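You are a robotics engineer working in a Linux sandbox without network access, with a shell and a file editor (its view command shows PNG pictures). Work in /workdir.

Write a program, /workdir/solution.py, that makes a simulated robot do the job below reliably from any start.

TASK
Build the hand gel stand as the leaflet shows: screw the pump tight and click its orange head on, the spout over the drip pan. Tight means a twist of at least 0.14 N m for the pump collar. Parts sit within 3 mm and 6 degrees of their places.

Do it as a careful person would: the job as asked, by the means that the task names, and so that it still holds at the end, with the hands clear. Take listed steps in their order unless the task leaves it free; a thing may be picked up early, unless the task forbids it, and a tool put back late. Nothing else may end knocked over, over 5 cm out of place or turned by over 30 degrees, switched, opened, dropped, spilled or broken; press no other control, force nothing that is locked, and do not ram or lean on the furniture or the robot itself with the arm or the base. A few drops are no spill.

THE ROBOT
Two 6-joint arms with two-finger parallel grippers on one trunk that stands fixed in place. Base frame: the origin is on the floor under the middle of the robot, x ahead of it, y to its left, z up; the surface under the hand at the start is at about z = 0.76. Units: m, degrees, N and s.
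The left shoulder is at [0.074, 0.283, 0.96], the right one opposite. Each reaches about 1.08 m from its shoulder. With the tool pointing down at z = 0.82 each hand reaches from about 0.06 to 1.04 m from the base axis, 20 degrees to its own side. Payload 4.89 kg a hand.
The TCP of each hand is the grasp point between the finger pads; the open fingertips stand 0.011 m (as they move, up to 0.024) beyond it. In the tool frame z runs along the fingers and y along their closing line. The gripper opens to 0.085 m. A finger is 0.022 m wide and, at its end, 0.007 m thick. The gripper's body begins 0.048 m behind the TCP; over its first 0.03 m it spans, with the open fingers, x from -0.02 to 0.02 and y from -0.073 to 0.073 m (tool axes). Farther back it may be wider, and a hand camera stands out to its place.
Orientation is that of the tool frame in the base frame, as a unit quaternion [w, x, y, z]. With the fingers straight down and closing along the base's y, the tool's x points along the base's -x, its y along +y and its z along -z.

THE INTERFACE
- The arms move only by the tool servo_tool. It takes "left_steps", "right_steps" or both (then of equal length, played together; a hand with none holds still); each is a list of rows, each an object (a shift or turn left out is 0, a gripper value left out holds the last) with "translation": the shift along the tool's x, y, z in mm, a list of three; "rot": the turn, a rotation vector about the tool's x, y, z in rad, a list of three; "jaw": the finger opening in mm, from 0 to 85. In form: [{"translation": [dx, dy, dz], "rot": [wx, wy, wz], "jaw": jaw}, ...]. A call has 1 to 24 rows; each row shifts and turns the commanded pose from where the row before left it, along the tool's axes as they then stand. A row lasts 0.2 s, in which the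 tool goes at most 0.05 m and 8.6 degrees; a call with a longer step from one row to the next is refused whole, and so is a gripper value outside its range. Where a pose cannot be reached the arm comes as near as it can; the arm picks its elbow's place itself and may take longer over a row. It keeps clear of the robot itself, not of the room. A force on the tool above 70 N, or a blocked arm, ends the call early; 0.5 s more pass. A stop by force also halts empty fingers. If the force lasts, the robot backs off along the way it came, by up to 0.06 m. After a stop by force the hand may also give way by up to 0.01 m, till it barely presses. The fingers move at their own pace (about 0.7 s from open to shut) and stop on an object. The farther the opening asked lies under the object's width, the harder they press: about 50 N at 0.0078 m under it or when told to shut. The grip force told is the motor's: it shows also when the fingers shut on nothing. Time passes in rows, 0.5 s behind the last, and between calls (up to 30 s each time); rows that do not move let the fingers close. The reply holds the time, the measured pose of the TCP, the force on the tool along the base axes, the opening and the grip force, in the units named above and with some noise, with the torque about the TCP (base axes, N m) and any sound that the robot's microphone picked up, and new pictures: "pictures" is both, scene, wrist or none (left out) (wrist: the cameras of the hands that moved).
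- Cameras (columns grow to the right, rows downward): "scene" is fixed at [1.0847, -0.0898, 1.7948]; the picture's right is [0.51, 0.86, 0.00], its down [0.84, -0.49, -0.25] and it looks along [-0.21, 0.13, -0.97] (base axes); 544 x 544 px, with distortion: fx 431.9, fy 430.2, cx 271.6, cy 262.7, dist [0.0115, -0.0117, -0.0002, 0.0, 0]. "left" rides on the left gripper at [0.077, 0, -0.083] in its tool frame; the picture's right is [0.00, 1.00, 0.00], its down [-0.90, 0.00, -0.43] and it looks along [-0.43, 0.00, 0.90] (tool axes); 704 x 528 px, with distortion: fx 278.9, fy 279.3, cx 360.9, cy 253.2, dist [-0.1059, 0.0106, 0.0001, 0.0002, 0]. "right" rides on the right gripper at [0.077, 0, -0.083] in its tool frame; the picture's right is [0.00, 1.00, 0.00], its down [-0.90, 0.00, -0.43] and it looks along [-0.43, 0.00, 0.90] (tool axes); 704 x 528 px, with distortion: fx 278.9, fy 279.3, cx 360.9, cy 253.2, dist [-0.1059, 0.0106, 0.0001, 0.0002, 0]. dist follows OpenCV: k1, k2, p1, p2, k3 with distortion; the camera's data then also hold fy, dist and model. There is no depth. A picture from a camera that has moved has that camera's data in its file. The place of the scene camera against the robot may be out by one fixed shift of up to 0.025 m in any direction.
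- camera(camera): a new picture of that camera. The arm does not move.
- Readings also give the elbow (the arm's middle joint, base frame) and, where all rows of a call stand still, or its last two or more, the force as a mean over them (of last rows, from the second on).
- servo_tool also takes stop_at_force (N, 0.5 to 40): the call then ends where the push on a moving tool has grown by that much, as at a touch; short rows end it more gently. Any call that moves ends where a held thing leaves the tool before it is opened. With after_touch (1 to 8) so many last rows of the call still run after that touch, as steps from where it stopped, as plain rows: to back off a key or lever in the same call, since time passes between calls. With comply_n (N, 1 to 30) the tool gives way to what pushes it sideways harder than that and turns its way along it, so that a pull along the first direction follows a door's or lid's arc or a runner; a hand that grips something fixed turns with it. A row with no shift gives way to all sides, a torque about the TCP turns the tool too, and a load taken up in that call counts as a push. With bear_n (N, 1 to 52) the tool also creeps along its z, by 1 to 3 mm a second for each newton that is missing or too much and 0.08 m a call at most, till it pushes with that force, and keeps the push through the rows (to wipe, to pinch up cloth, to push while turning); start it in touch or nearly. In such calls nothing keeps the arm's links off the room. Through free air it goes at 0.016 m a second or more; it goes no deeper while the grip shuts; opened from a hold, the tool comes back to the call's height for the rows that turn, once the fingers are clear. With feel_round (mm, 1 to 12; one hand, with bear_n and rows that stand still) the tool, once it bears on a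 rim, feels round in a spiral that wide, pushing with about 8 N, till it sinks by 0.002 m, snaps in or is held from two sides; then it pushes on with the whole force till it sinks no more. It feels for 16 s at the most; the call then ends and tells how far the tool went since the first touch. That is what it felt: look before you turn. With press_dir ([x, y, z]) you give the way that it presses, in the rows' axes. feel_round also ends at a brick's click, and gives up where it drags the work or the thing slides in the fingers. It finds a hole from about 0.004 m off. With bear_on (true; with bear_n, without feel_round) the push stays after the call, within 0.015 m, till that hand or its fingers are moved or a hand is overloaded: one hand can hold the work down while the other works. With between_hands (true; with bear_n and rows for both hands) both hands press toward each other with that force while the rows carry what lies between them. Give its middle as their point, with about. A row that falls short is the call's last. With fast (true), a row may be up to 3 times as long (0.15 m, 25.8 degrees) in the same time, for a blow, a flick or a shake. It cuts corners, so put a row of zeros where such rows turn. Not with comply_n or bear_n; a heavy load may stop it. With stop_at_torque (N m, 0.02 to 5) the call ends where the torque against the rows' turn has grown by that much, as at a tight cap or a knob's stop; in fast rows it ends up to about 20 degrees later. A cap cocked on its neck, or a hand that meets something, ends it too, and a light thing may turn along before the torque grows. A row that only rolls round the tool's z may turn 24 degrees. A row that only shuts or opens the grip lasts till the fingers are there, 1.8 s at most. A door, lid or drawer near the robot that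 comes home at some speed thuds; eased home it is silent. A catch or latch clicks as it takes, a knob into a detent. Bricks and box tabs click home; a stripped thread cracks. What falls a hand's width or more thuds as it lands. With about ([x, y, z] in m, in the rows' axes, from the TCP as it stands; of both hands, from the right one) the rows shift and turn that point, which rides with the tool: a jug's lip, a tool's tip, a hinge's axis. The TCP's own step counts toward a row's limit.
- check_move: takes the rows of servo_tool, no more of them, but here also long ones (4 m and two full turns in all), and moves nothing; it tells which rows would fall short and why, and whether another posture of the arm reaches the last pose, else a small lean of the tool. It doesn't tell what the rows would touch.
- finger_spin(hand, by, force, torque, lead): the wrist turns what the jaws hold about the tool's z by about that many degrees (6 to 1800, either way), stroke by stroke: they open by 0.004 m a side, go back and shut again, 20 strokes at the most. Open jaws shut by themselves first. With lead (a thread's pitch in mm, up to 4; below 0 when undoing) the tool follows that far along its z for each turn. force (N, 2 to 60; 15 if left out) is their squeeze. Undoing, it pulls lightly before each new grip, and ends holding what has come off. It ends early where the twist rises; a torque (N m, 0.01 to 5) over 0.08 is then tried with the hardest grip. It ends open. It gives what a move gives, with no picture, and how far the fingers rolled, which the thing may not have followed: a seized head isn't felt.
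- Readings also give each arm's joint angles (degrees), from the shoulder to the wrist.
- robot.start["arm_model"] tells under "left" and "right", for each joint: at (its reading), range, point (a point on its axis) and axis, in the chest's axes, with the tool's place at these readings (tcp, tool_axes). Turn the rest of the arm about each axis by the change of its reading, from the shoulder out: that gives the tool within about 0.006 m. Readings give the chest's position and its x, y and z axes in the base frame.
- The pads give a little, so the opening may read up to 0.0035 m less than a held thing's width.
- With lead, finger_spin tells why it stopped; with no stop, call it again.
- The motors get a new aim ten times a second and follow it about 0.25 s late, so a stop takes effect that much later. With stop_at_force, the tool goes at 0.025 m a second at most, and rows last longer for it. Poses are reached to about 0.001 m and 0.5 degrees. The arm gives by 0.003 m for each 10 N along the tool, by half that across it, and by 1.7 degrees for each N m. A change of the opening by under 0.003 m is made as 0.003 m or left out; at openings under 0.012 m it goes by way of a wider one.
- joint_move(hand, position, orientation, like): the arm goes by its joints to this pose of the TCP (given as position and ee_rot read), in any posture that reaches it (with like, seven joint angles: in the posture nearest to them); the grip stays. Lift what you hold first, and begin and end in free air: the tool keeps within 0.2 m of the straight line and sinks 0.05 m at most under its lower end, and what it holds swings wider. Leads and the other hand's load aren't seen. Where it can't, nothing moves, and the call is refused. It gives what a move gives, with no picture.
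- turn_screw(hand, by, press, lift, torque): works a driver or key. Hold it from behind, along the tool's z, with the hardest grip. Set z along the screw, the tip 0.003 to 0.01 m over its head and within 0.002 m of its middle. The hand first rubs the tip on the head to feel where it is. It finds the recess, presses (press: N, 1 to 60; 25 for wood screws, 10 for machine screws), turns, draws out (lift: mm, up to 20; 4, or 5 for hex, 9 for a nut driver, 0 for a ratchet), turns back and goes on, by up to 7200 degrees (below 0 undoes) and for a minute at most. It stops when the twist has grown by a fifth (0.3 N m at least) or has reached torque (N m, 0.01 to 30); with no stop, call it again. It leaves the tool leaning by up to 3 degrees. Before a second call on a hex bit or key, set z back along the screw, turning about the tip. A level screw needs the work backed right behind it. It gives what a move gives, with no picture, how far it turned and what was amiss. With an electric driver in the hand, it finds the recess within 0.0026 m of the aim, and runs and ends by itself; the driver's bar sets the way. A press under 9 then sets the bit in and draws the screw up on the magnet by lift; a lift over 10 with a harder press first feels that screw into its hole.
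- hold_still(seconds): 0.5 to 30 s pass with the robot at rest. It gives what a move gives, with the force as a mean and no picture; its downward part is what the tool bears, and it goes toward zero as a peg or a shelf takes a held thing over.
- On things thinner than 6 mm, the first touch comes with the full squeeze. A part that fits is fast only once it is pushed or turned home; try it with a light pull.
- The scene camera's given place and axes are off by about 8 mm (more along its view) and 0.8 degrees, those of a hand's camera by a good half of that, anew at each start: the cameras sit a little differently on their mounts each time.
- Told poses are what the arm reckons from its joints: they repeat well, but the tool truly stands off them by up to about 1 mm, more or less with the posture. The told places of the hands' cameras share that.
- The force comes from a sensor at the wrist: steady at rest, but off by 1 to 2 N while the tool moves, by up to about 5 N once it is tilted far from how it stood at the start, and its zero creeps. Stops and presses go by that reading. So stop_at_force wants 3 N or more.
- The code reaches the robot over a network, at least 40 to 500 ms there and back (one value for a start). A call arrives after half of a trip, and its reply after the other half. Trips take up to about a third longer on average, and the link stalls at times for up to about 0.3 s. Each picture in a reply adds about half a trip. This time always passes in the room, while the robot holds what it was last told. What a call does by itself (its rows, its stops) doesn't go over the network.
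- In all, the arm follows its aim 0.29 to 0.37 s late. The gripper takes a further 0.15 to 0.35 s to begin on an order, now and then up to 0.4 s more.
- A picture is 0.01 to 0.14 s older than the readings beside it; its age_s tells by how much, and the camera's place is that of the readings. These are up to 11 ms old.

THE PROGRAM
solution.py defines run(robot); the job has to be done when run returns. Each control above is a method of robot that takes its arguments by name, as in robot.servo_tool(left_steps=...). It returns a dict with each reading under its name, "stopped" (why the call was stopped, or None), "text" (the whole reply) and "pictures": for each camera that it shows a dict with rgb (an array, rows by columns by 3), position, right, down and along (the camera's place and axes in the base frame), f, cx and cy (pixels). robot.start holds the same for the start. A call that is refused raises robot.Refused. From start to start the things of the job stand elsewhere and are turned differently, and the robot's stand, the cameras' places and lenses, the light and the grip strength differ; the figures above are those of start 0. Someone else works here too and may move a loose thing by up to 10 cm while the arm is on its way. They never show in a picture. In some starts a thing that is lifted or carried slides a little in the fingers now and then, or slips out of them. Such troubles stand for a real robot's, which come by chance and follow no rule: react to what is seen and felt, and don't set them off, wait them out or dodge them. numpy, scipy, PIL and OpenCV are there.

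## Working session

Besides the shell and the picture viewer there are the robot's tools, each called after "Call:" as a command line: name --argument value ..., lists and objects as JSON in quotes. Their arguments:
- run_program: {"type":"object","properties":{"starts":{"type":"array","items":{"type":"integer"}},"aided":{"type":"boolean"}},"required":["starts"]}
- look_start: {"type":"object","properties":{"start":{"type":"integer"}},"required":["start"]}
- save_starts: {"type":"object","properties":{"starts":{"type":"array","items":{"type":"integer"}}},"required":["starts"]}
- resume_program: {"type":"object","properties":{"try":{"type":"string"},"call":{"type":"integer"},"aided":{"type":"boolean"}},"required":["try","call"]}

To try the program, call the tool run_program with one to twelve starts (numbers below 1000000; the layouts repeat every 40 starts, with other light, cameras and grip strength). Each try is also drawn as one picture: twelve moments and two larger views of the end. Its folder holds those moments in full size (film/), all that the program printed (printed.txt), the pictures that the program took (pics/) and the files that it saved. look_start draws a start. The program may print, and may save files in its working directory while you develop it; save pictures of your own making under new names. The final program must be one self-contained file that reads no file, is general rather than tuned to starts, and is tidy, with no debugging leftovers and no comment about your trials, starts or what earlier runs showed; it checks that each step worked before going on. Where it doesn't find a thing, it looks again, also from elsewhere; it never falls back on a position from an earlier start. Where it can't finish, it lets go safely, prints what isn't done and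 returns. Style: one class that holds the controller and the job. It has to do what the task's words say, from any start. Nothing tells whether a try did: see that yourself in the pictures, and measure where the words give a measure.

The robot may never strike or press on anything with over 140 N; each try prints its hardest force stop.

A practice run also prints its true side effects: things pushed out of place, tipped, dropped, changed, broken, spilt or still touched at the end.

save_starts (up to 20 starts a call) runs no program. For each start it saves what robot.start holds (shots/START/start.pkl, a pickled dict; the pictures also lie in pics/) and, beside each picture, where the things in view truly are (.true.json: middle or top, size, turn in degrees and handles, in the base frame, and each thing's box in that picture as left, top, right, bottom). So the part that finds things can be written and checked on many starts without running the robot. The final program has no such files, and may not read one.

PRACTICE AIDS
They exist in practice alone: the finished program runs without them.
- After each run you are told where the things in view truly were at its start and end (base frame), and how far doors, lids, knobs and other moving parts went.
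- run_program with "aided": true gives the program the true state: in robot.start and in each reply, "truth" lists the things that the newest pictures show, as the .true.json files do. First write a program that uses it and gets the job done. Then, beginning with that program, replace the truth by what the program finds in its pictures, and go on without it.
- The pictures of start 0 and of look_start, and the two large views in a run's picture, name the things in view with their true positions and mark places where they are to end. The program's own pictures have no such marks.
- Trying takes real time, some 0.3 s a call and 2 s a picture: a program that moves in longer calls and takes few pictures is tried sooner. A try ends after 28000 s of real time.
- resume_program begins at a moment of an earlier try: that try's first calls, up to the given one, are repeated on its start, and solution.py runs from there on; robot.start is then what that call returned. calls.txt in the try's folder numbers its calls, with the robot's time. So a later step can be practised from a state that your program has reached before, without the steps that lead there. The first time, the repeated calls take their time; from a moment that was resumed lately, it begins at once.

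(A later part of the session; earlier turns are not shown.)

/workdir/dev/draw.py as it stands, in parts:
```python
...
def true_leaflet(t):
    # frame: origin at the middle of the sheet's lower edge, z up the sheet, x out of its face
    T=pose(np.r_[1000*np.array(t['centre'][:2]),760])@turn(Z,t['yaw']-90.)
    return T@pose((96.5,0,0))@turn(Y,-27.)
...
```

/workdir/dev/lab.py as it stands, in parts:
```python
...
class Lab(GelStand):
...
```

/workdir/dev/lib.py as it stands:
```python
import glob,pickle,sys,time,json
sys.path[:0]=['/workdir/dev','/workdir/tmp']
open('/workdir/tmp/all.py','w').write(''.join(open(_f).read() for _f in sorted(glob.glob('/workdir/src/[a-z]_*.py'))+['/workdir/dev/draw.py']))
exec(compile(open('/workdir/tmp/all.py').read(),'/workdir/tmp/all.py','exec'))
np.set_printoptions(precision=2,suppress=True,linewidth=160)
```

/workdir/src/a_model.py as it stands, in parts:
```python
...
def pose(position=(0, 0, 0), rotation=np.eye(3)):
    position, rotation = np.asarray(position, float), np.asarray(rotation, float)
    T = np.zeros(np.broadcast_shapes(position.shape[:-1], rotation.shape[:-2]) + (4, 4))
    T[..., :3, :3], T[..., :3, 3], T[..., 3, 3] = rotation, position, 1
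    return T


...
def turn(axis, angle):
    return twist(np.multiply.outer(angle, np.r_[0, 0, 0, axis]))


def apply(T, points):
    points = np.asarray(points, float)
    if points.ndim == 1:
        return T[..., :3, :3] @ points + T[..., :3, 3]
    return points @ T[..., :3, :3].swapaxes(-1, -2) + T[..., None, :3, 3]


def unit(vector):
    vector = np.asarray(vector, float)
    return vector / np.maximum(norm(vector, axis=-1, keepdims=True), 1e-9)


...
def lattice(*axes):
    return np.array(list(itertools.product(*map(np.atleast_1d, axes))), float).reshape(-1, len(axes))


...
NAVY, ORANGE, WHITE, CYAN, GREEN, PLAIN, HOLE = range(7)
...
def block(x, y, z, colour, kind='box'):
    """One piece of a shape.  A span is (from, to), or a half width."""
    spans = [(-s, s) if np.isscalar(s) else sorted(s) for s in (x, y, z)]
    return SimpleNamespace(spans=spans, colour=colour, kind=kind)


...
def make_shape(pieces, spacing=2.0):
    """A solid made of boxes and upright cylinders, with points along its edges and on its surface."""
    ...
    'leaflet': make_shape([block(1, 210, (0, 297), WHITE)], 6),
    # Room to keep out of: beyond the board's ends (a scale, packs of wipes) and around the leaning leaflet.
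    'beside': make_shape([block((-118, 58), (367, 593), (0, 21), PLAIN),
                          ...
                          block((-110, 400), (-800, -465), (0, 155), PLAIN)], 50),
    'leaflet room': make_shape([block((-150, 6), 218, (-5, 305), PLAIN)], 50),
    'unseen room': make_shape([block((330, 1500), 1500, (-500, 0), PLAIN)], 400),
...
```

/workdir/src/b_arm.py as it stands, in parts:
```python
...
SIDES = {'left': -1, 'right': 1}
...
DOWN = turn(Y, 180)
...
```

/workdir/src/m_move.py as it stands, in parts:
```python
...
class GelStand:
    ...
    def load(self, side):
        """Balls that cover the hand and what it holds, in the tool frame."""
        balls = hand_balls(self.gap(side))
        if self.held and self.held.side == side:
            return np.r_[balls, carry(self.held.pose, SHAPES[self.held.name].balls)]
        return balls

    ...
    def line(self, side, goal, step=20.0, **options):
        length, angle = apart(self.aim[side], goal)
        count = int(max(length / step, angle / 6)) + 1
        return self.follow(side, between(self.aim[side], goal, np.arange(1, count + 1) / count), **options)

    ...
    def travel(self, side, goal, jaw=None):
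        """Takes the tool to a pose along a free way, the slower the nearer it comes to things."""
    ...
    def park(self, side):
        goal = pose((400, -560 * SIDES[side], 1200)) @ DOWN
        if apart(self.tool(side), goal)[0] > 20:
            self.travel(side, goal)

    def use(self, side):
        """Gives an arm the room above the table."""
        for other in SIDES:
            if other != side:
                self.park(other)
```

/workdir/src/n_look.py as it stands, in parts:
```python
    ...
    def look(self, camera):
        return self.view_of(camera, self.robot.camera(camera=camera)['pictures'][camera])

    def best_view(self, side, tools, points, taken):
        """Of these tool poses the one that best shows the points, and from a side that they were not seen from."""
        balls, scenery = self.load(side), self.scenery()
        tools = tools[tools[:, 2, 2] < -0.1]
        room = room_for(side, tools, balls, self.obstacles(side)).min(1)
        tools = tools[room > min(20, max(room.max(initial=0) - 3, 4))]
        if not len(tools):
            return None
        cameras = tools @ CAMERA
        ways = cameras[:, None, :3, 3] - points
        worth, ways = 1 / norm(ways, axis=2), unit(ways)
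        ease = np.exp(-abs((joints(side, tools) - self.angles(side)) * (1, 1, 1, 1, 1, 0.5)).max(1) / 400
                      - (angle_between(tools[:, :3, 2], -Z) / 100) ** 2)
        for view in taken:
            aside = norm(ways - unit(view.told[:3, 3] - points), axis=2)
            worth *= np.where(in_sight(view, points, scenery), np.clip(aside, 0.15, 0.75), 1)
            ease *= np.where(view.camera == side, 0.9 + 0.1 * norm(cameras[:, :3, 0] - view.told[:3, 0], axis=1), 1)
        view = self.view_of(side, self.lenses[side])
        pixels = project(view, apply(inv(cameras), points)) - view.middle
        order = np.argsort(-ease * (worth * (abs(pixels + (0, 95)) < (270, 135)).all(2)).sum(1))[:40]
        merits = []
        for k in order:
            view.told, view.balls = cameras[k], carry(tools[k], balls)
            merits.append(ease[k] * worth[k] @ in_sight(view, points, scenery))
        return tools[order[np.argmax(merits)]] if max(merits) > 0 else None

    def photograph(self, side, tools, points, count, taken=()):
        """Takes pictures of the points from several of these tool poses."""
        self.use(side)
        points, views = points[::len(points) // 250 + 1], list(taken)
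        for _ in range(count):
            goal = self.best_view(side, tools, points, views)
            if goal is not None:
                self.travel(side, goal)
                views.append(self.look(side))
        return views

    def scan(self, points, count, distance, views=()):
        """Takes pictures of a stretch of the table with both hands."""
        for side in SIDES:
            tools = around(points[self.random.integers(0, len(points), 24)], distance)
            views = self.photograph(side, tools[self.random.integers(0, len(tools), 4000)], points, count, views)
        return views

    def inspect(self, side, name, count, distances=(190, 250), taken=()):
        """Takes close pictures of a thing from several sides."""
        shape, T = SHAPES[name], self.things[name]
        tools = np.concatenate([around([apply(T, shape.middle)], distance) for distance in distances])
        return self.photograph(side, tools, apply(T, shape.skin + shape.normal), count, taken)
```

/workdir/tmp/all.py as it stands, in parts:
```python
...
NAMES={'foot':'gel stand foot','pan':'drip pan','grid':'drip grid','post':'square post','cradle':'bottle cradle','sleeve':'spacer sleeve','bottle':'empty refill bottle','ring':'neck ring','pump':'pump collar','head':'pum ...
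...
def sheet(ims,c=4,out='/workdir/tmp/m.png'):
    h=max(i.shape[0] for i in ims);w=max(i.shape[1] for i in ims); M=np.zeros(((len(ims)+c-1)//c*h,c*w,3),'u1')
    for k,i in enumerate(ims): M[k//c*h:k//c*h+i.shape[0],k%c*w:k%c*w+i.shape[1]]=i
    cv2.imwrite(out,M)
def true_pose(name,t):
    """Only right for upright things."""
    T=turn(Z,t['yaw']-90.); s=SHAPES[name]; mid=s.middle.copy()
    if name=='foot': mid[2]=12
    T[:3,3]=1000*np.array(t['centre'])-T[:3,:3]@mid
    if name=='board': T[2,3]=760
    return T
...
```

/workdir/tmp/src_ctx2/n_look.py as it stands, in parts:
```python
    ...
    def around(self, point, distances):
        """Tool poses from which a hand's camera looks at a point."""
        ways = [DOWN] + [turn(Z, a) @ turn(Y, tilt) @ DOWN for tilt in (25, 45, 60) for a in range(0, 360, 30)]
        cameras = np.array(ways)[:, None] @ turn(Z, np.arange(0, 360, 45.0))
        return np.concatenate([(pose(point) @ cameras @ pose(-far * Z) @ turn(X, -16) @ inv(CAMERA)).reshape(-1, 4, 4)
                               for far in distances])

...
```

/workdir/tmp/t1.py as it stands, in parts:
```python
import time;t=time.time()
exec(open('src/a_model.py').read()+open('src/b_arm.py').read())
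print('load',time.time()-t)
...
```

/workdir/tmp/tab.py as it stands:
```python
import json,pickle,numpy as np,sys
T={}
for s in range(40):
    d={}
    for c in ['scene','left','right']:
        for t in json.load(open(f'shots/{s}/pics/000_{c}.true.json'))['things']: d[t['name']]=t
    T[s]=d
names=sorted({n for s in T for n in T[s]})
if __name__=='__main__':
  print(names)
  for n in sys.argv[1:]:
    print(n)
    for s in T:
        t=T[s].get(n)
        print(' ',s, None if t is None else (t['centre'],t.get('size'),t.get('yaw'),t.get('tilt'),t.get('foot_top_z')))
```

Call:
run_program --starts '[1]' --aided true

```text
start 1: the program ran to its end; ended at 98 s after 39 calls; force stops 0; side effects: none; picture: runs/027_start1/film.png
truly, at the start (base frame, m): drip pan middle [1.005, 0.014, 0.779], turned 75.0 degrees; drip grid middle [0.778, -0.27, 0.785], turned -66.0 degrees; square post middle [0.745, -0.13, 0.866], turned 90.0 degrees; bottle cradle middle [0.91, -0.12, 0.786], turned 90.0 degrees; spacer sleeve middle [0.793, -0.172, 0.799], turned -31.0 degrees; empty refill bottle middle [0.85, 0.17, 0.826], turned 94.0 degrees; neck ring middle [0.971, 0.329, 0.781], turned -7.0 degrees; hand gel sign middle [0.711, 0.232, 0.816], turned 13.0 degrees; pump collar middle [0.685, -0.129, 0.788], turned -106.0 degrees; pump head middle [0.952, 0.223, 0.78], turned -22.0 degrees; gel stand leaflet middle [0.499, 0.084, 0.893], turned 94.0 degrees
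truly, at the end (base frame, m): drip pan middle [1.005, 0.014, 0.779], turned 75.0 degrees; drip grid middle [0.778, -0.27, 0.785], turned -66.0 degrees; square post middle [0.745, -0.13, 0.866], turned 90.0 degrees; bottle cradle middle [0.91, -0.12, 0.786], turned 90.0 degrees; spacer sleeve middle [0.793, -0.172, 0.799], turned -31.0 degrees; empty refill bottle middle [0.85, 0.17, 0.826], turned 94.0 degrees; neck ring middle [0.971, 0.329, 0.781], turned -7.0 degrees; hand gel sign middle [0.711, 0.232, 0.816], turned 13.0 degrees; pump collar middle [0.685, -0.129, 0.788], turned -106.0 degrees; pump head middle [0.952, 0.223, 0.78], turned -22.0 degrees; spray bottle middle [0.47, 0.74, 0.895], turned -70.0 degrees; wet wipe pack middle [0.699, -0.636, 0.785], turned -111.0 degrees; wet wipe pack middle [0.737, -0.618, 0.834], turned 2.0 degrees
truly, parts that move: kitchen scale tare button slides from 0 (shut) to 2 (open) mm: -0 at the start, -0 to -0 on the way, -0 at the end; spray bottle trigger turns from 0 (shut) to 20 (open) degrees: -0 at the start, -0 to -0 on the way, -0 at the end
cpu 0.940077655 calls 39 22
scene [1094.  -74. 1822.] [-0.27  0.16 -0.95]
left [ 600.  140. 1220.] [ 0.28 -0.   -0.96]
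left [ 850.  592. 1091.] [ 0.   -0.87 -0.49]
left [ 614. -140. 1178.] [ 0.16  0.   -0.99]
left [ 189.  139. 1091.] [ 0.87  0.   -0.49]
left [ 850.  281. 1220.] [-0.19  0.19 -0.96]
left [ 439. -326. 1179.] [ 0.6  -0.12 -0.79]
left [ 893.   22. 1179.] [-0.44 -0.21 -0.87]
right [ 649. -732. 1091.] [ 0.01  0.87 -0.49]
right [ 956. -442. 1179.] [-0.03  0.49 -0.87]
right [ 330. -575. 1091.] [ 0.76  0.43 -0.48]
right [ 760. -443. 1179.] [-0.48 -0.04 -0.88]
right [ 313.   -0. 1178.] [ 0.66 -0.   -0.75]
right [ 956. -120. 1179.] [-0.03 -0.49 -0.87]
right [ 344. -830. 1091.] [ 0.44  0.76 -0.48]
```

```bash
ls /workdir/runs | tail -2
```

```text
026_start1
027_start1
```

View /workdir/runs/027_start1/dbg0.png

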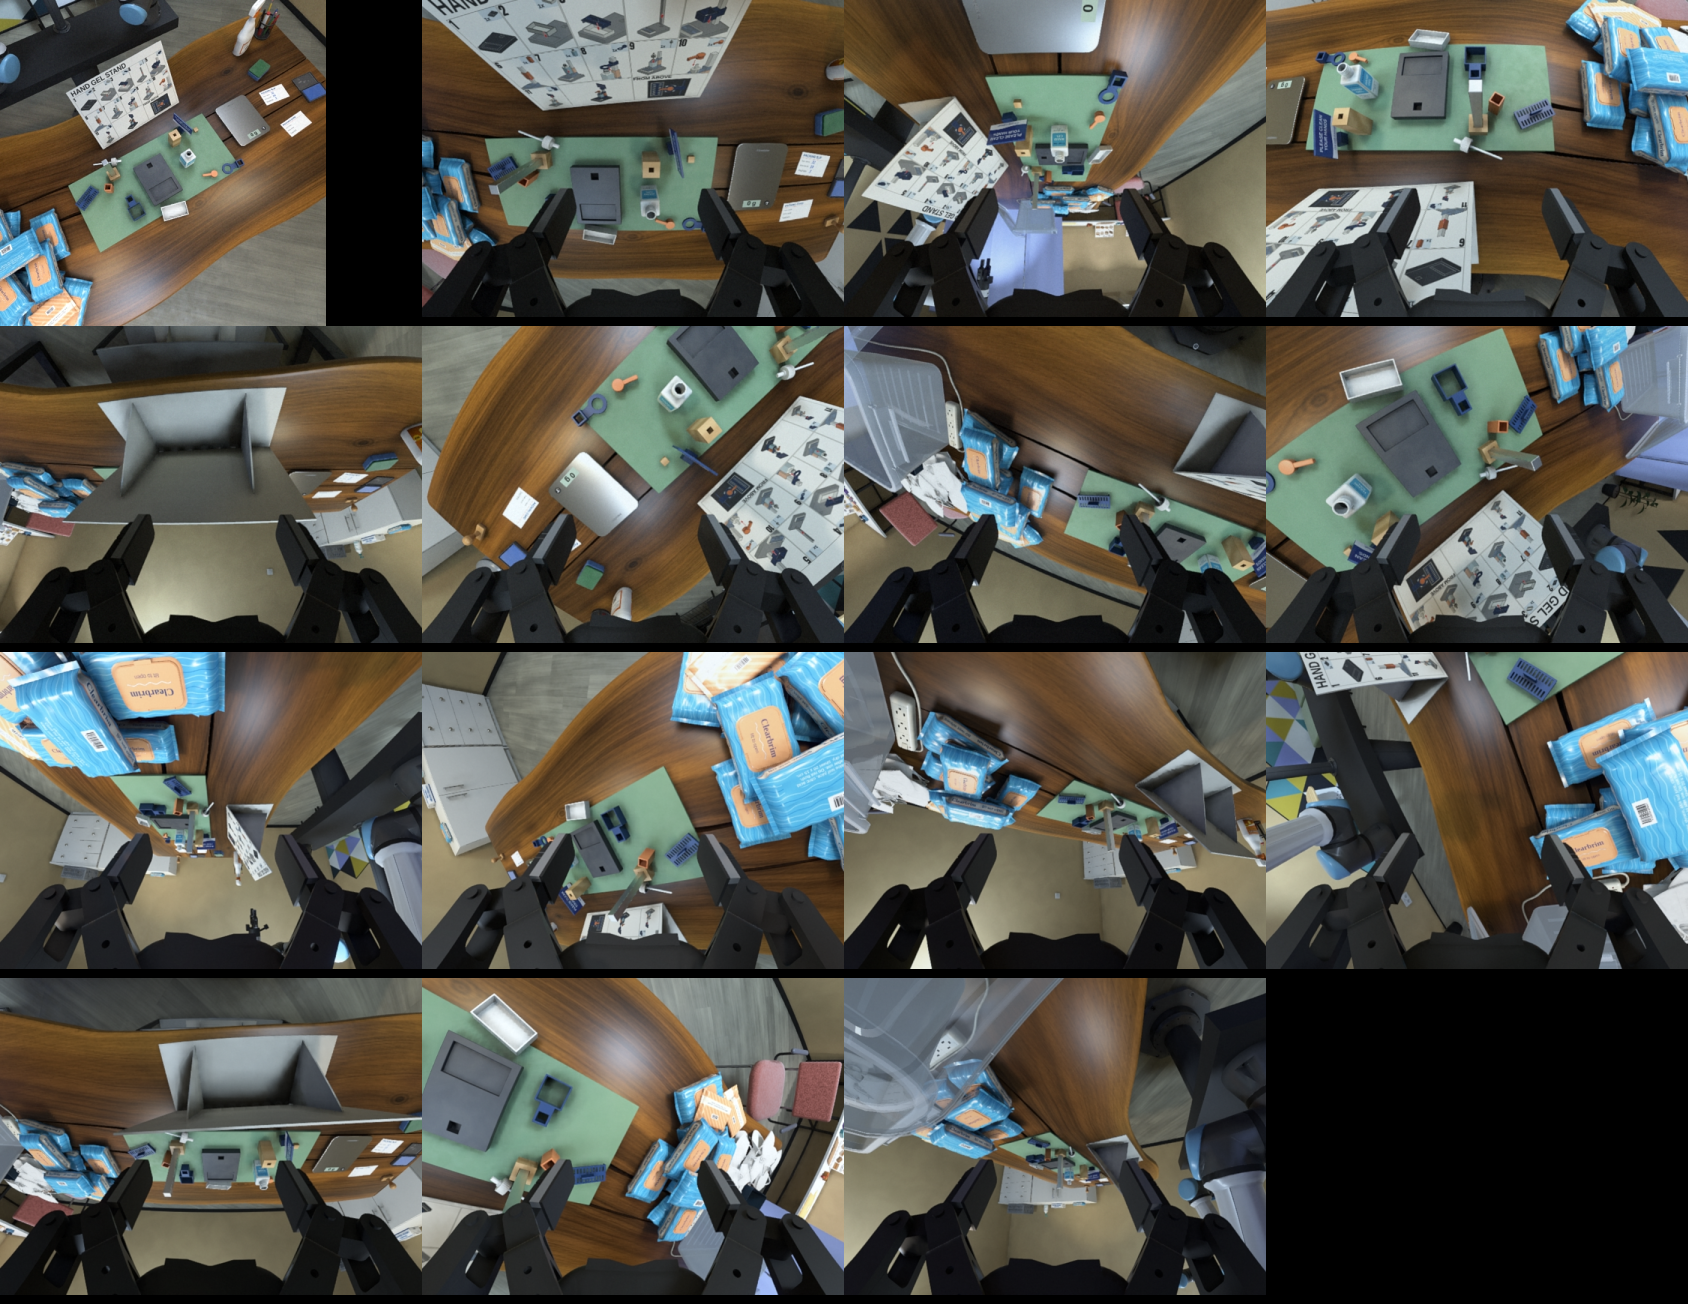

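```bash
cd /workdir && cat > tmp/t5.py <<'EOF'
exec(open('/workdir/dev/lib.py').read())
from tab import T
d=pickle.load(open('runs/027_start1/survey.pkl','rb')); t=d['truth']
B=true_pose('board',t[NAMES['board']])
for n,x in t.items():
    if n not in NAMES.values(): print(n,apply(inv(B),1000*np.array(x['centre'])).round(),x['size'],x['yaw'])
seen={}
for s in T:
    if NAMES['board'] in T[s]:
        B=true_pose('board',T[s][NAMES['board']])
        for c in ['scene','left','right']:
          for x in json.load(open(f'shots/{s}/pics/000_{c}.true.json'))['things']:
            if x['name'] not in NAMES.values(): seen[x['name'],tuple((apply(inv(B),1000*np.array(x['centre']))/5).round()*5)]=x['size']
for k in sorted(seen): print(k[0],np.array(k[1]),seen[k])
V=[SimpleNamespace(**v) for v in d['views']]
ims=[V[i].image[...,::-1] for i in (6,10,14,12)]
sheet(ims,2)
EOF
python tmp/t5.py
```

```text
spray bottle [-370.  720.  135.] [0.111, 0.058, 0.27] -70.0
kitchen scale [-30. 480.   9.] [0.17, 0.22, 0.018] 90.0Traceback (most recent call last):
  File "/workdir/tmp/t5.py", line 6, in <module>
    if n not in NAMES.values(): print(n,apply(inv(B),1000*np.array(x['centre'])).round(),x['size'],x['yaw'])
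                                                                                         ~^^^^^^^^
KeyError: 'size'
```

View /workdir/tmp/m.png

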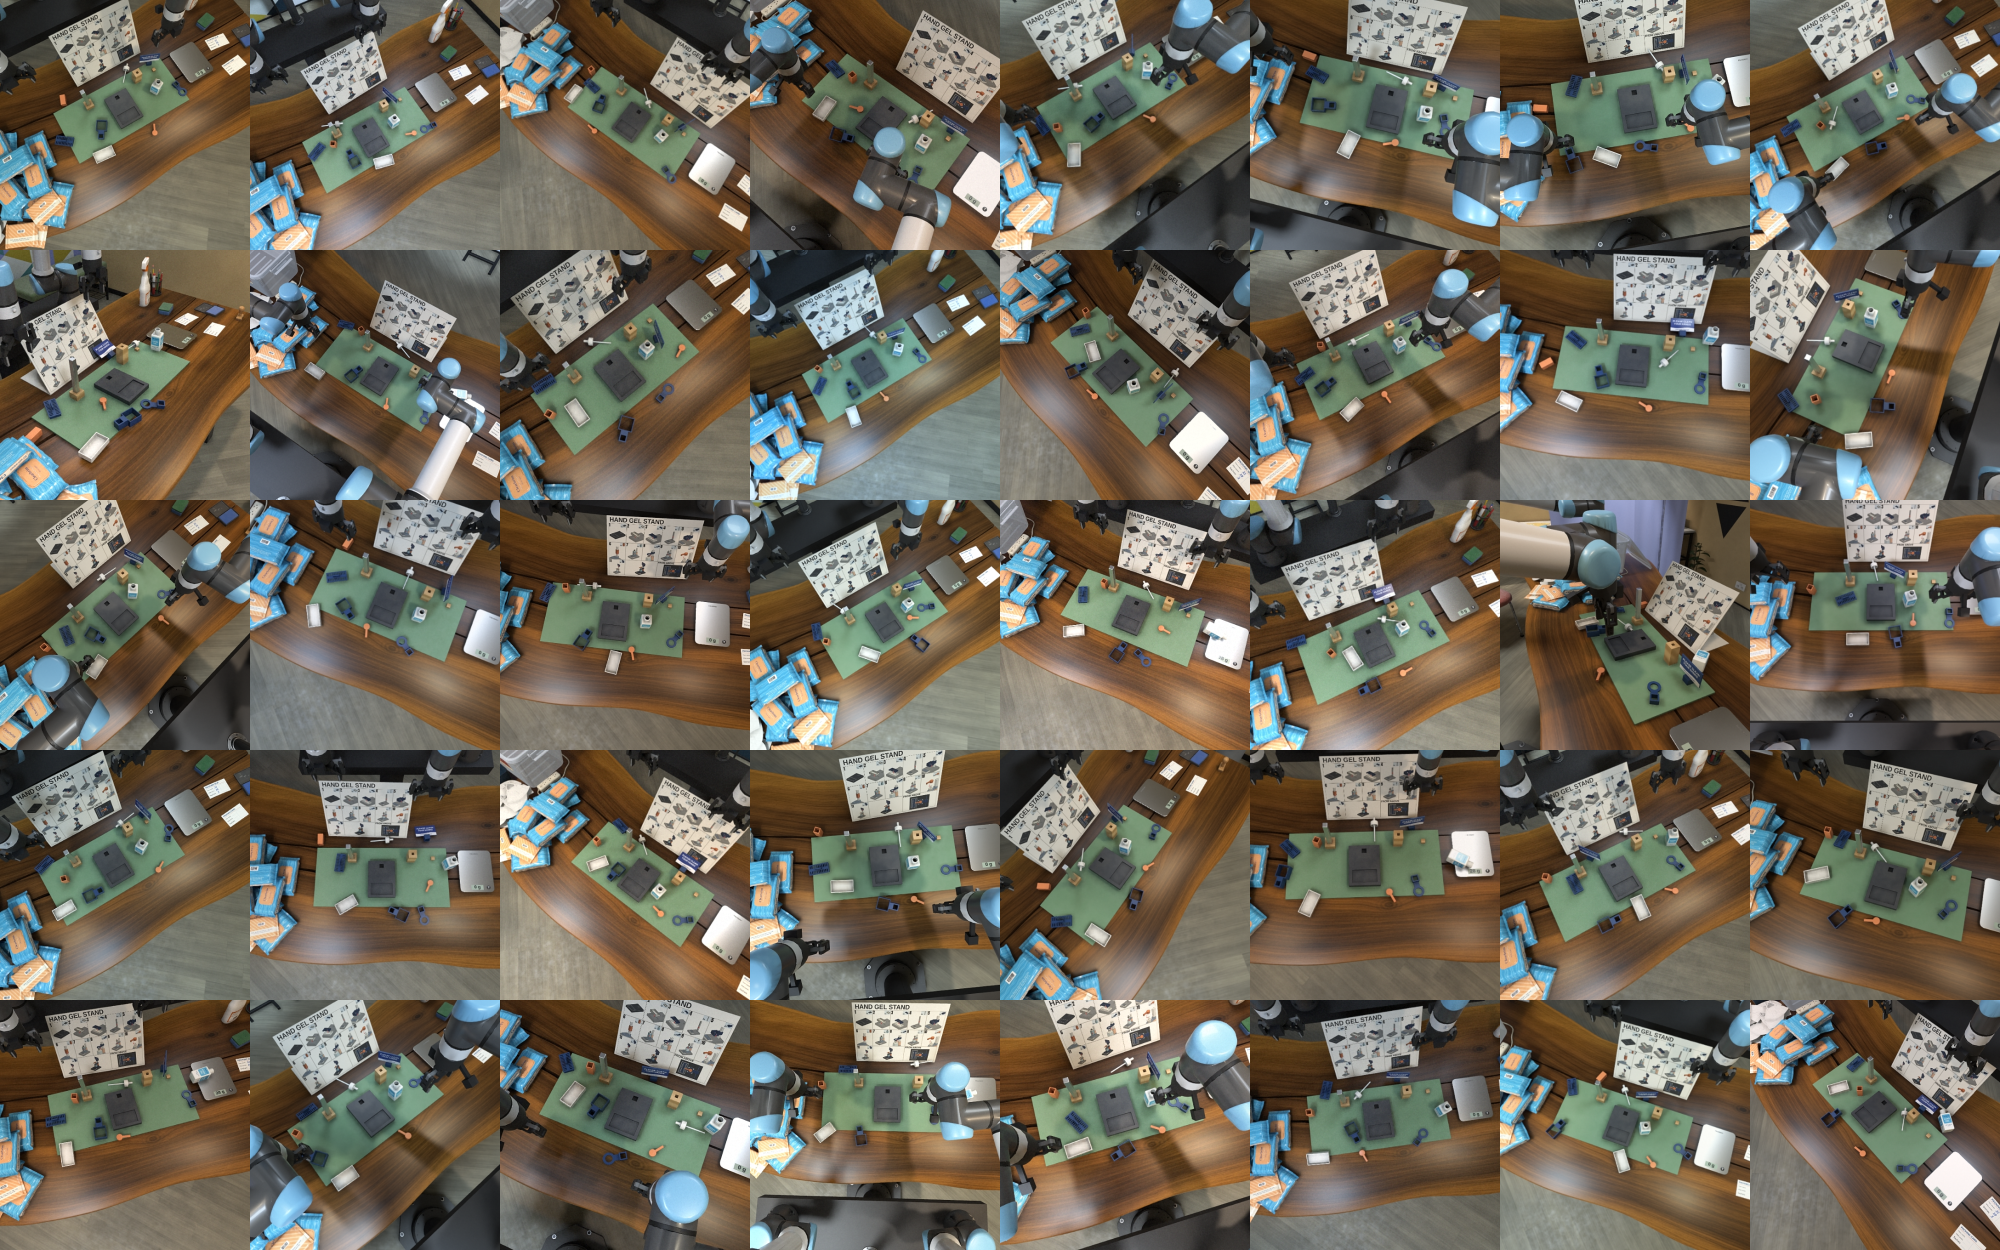

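```bash
cd /workdir && sed -i "s/x\['size'\]/x.get('size')/g; s/x\['yaw'\]/x.get('yaw')/" tmp/t5.py && sed -i "s/1000\*np.array(x\['centre'\])/1000*np.array(x.get('centre',(0,0,0)))/g" tmp/t5.py && python tmp/t5.py
```

```text
spray bottle [-370.  720.  135.] [0.111, 0.058, 0.27] -70.0
kitchen scale [-30. 480.   9.] [0.17, 0.22, 0.018] 90.0
kitchen scale tare button [ 56. 535.  19.] None None
filled-in packing slip [-65. 700.   2.] None None
packing card [110. 690.   0.] [0.127, 0.076, 0.0] 94.0
sponge [-210.  710.   16.] None None
wet wipe pack [-103. -638.   74.] [0.192, 0.1, 0.05] 2.0
travel wipe sachet [ 257. -558.   55.] [0.144, 0.1, 0.012] 102.0
spray bottle trigger [-383.  754.  225.] None None
kitchen scale [-30. 480.  10.] [0.17, 0.22, 0.018]
kitchen scale tare button [ 55. 535.  20.] None
travel wipe sachet [ 255. -560.   55.] [0.144, 0.1, 0.012]
wet wipe pack [-105. -640.   75.] [0.192, 0.1, 0.05]
wet wipe pack [-100. -640.   75.] [0.192, 0.1, 0.05]
wet wipe pack [   0. -480.   25.] [0.192, 0.1, 0.05]
wet wipe pack [  20. -585.  115.] [0.192, 0.1, 0.05]
wet wipe pack [ 110. -530.   75.] [0.192, 0.1, 0.05]
wet wipe pack [ 275. -510.   25.] [0.192, 0.1, 0.05]
```

View /workdir/tmp/m.png

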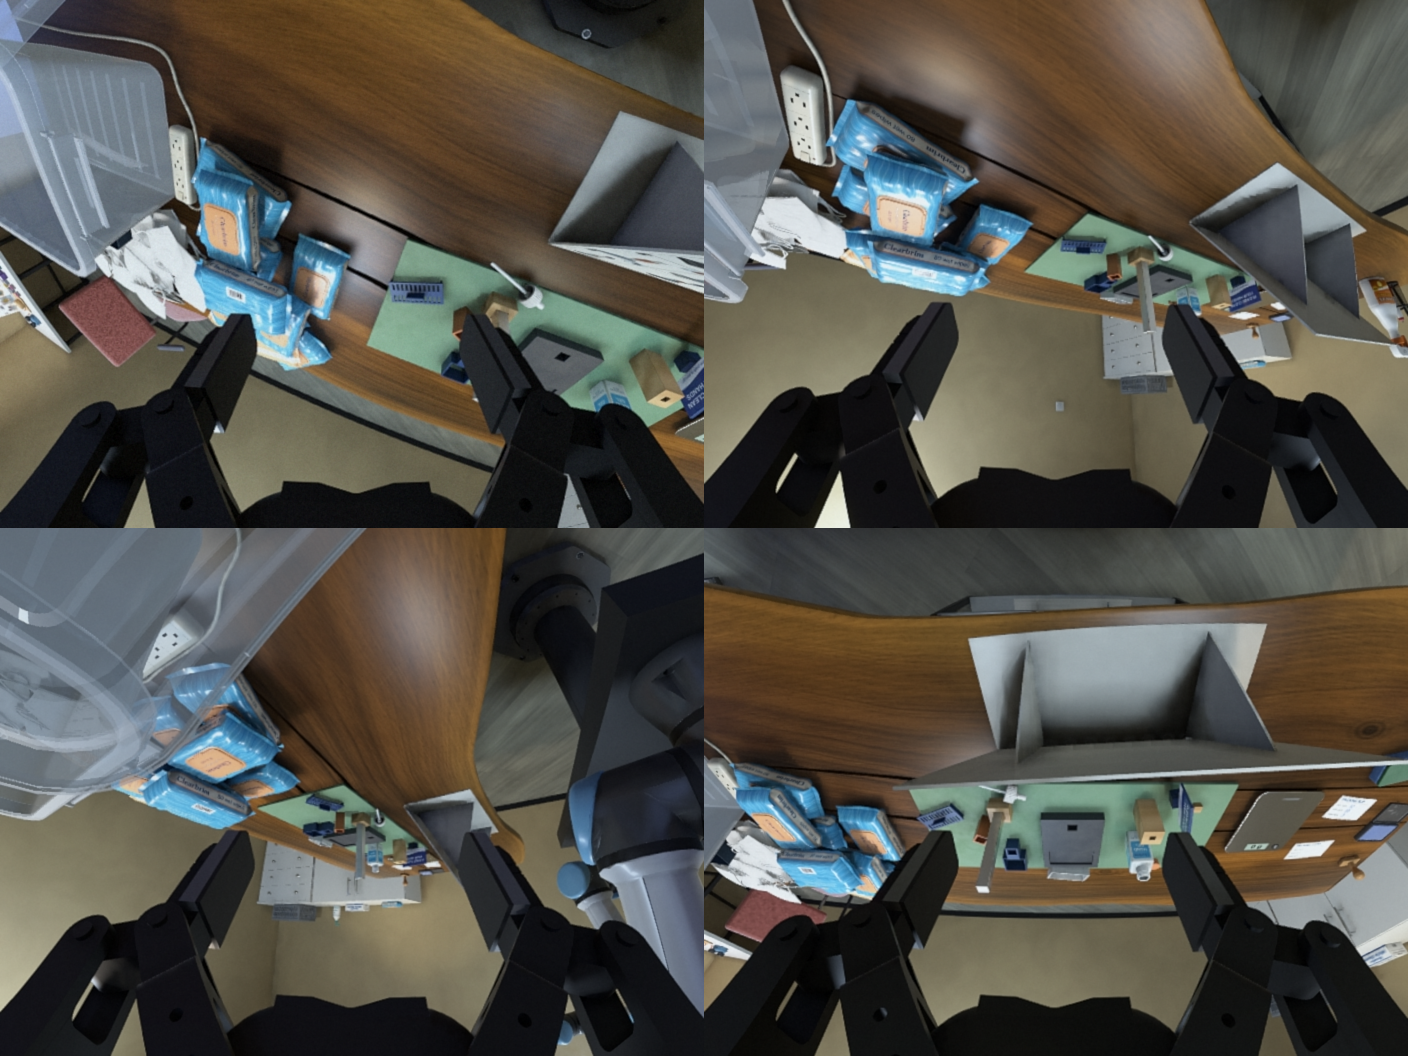

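```bash
cd /workdir && python - <<'EOF'
s=open('src/a_model.py').read()
a=s.index("    # Room to keep out of"); b=s.index("    'leaflet room'")
s=s[:a]+"""    # Room to keep out of: beyond the board's ends (a scale and a spray bottle; packs of wipes and a tub), and more.
    'beside': make_shape([block((-118, 58), (367, 593), (0, 21), PLAIN), block((-500, -250), (630, 900), (0, 290), PLAIN),
                          block((-250, 250), (620, 900), (0, 50), PLAIN), block((-110, 400), (-740, -420), (0, 60), PLAIN),
                          block((-220, 400), (-740, -465), (0, 155), PLAIN), block(600, (-1300, -740), (0, 330), PLAIN)], 200),
"""+s[b:]
open('src/a_model.py','w').write(s)
s=open('src/n_look.py').read()
s=s.replace('''    def best_view(self, side, tools, points, taken):
        """Of these tool poses the one that best shows the points, and from a side that they were not seen from."""''','''    def best_view(self, side, tools, points, normals, taken):
        """Of these tool poses the one that best shows a surface, and from a side that it was not seen from."""''')
s=s.replace("""        worth, ways = 1 / norm(ways, axis=2), unit(ways)
""","""        worth, ways = np.maximum((ways * normals).sum(2), 0) / norm(ways, axis=2) ** 2, unit(ways)
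""")
s=s.replace('''    def photograph(self, side, tools, points, count, taken=()):
        """Takes pictures of the points from several of these tool poses."""
        self.use(side)
        points, views = points[::len(points) // 250 + 1], list(taken)
        for _ in range(count):
            goal = self.best_view(side, tools, points, views)''','''    def photograph(self, side, tools, points, normals, count, taken=()):
        """Takes pictures of a surface from several of these tool poses."""
        self.use(side)
        some, views = self.random.permutation(len(points))[:250], list(taken)
        for _ in range(count):
            goal = self.best_view(side, tools, points[some], normals[some], views)''')
s=s.replace("""            tools = around(points[self.random.integers(0, len(points), 24)], distance)
            views = self.photograph(side, tools[self.random.integers(0, len(tools), 4000)], points, count, views)""","""            tools = self.random.permutation(around(self.random.permutation(points)[:40], distance))[:5000]
            views = self.photograph(side, tools, points, Z + 0 * points, count, views)""")
s=s.replace("apply(T, shape.skin + shape.normal), count, taken)","apply(T, shape.skin + shape.normal), shape.normal @ T[:3, :3].T, count, taken)")
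open('src/n_look.py','w').write(s)
EOF
cat > dev/x1.py <<'EOF'
def pack(v):
    d=dict(vars(v)); d['image']=v.image.astype('u1'); d['colours']=None; d['balls']=v.balls.astype('f4'); return d
def run(robot):
    J=Lab(robot); t0=time.process_time()
    for side in SIDES: J.line(side,pose(60*Z)@J.aim[side])
    for side in SIDES: J.park(side)
    views=[J.look('scene')]
    for side,s in SIDES.items():
        J.use(side)
        for goal in (pose((640,-130*s,1190))@DOWN, pose((700,-260*s,1170))@turn(Z,90*s)@DOWN):
            J.travel(side,goal); views.append(J.look(side))
    t=J.robot.truth
    J.things['board']=B=true_pose('board',t[NAMES['board']]) if NAMES['board'] in t else true_pose('foot',t[NAMES['foot']])@pose((50,0,-10.5))
    if NAMES['leaflet'] in t: J.things['leaflet']=true_leaflet(t[NAMES['leaflet']]); J.unseen=970
    else: print('NO LEAFLET')
    views=J.scan(apply(B,lattice(np.arange(-240,241,40),np.arange(-420,461,44),20)),6,330,views)
    pickle.dump(dict(views=[pack(v) for v in views],truth=J.robot.truth),open('survey.pkl','wb'))
    print('cpu',time.process_time()-t0,'calls',J.robot.n,len(J.robot.truth))
    sheet([cv2.resize(v.image[...,::-1].astype('u1'),None,fx=.55,fy=.55,interpolation=cv2.INTER_AREA)[:230] for v in views],5,'dbg0.png')
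EOF
dev/build.sh dev/draw.py dev/lab.py dev/x1.py
```

```text
(no output)
```

Call:
run_program --starts '[26,22]' --aided true

```text
start 26: the program ran to its end; ended at 96 s after 40 calls; force stops 0; side effects: none; picture: runs/028_start26/film.png
truly, at the start (base frame, m): drip pan middle [0.919, -0.148, 0.781], turned -31.0 degrees; drip grid middle [0.668, -0.198, 0.78], turned -106.0 degrees; square post middle [0.745, -0.08, 0.866], turned 90.0 degrees; bottle cradle middle [0.901, -0.046, 0.786], turned -93.0 degrees; spacer sleeve middle [0.829, -0.226, 0.799], turned -6.0 degrees; empty refill bottle middle [0.857, 0.182, 0.826], turned 82.0 degrees; neck ring middle [0.888, 0.351, 0.781], turned 41.0 degrees; hand gel sign middle [0.643, 0.214, 0.786], turned -90.0 degrees; pump collar middle [0.684, -0.028, 0.776], turned -37.0 degrees; pump head middle [0.926, 0.234, 0.78], turned -9.0 degrees; gel stand leaflet middle [0.52, 0.11, 0.893], turned 90.0 degrees; green parts board middle [0.84, 0.07, 0.808], turned 90.0 degrees; gel stand foot middle [0.857, 0.07, 0.783], turned 90.0 degrees
truly, at the end (base frame, m): drip pan middle [0.919, -0.148, 0.781], turned -31.0 degrees; drip grid middle [0.668, -0.198, 0.78], turned -106.0 degrees; square post middle [0.745, -0.08, 0.866], turned 90.0 degrees; bottle cradle middle [0.901, -0.046, 0.786], turned -93.0 degrees; spacer sleeve middle [0.829, -0.226, 0.799], turned -6.0 degrees; empty refill bottle middle [0.857, 0.182, 0.826], turned 82.0 degrees; neck ring middle [0.888, 0.351, 0.781], turned 41.0 degrees; hand gel sign middle [0.643, 0.214, 0.786], turned -90.0 degrees; pump collar middle [0.684, -0.028, 0.776], turned -37.0 degrees; pump head middle [0.926, 0.234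, 0.78], turned -9.0 degrees; gel stand leaflet middle [0.52, 0.11, 0.893], turned 90.0 degrees; green parts board middle [0.84, 0.07, 0.808], turned 90.0 degrees; gel stand foot middle [0.857, 0.07, 0.783], turned 90.0 degrees
truly, parts that move: kitchen scale tare button slides from 0 (shut) to 2 (open) mm: -0 at the start, -0 to -0 on the way, -0 at the end
cpu 1.334536582 calls 40 19

start 22: the program ran to its end; ended at 35 s after 15 calls; force stops 0; side effects: none; picture: runs/028_start22/film.png
truly, at the start (base frame, m): drip pan middle [0.569, 0.21, 0.781], turned -176.0 degrees; drip grid middle [0.744, 0.275, 0.785], turned -12.0 degrees; square post middle [0.805, 0.13, 0.866], turned -90.0 degrees; bottle cradle middle [0.594, 0.126, 0.786], turned -99.0 degrees; spacer sleeve middle [0.912, 0.281, 0.774], turned -87.0 degrees; empty refill bottle middle [0.912, -0.221, 0.788], turned 126.0 degrees; neck ring middle [0.666, -0.282, 0.781], turned 150.0 degrees; hand gel sign middle [0.805, -0.285, 0.816], turned -90.0 degrees; pump collar middle [0.731, 0.118, 0.788], turned 161.0 degrees; pump head middle [0.521, -0.131, 0.769], turned -35.0 degrees; wet wipe pack middle [0.692, 0.565, 0.876], turned -87.0 degrees; wet wipe pack middle [0.602, 0.509, 0.836], turned -7.0 degrees; wet wipe pack middle [0.708, 0.462, 0.785], turned -4.0 degrees; gel stand foot middle [0.693, -0.02, 0.783], turned -90.0 degrees; green parts board middle [0.71, -0.02, 0.808], turned -90.0 degrees; wet wipe pack middle [0.813, 0.618, 0.834], turned -178.0 degrees
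truly, at the end (base frame, m): drip pan middle [0.569, 0.21, 0.781], turned -176.0 degrees; drip grid middle [0.744, 0.275, 0.785], turned -12.0 degrees; square post middle [0.805, 0.13, 0.866], turned -90.0 degrees; bottle cradle middle [0.594, 0.126, 0.786], turned -99.0 degrees; spacer sleeve middle [0.912, 0.281, 0.774], turned -87.0 degrees; empty refill bottle middle [0.912, -0.221, 0.788], turned 126.0 degrees; neck ring middle [0.666, -0.282, 0.781], turned 150.0 degrees; hand gel sign middle [0.805, -0.285, 0.816], turned -90.0 degrees; pump collar middle [0.731, 0.118, 0.788], turned 161.0 degrees; pump head middle [0.521, -0.131, 0.769], turned -35.0 degrees; travel wipe sachet middle [0.453, 0.538, 0.815], turned -78.0 degrees; wet wipe pack middle [0.602, 0.509, 0.836], turned -7.0 degrees; wet wipe pack middle [0.434, 0.488, 0.785], turned -40.0 degrees; wet wipe pack middle [0.514, 0.559, 0.785], turned -37.0 degrees; wet wipe pack middle [0.692, 0.565, 0.876], turned -87.0 degrees; travel wipe sachet middle [0.403, 0.697, 0.778], turned -114.0 degrees
NO LEAFLET
cpu 0.735408042 calls 15 14
```

```bash
cd /workdir; ls runs | tail -2; python -c "
import cv2,numpy as np
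cv2.imwrite('tmp/m.png',np.vstack([cv2.imread(f'runs/028_start{s}/dbg0.png') for s in (26,22)]))"
```

```text
028_start22
028_start26
```

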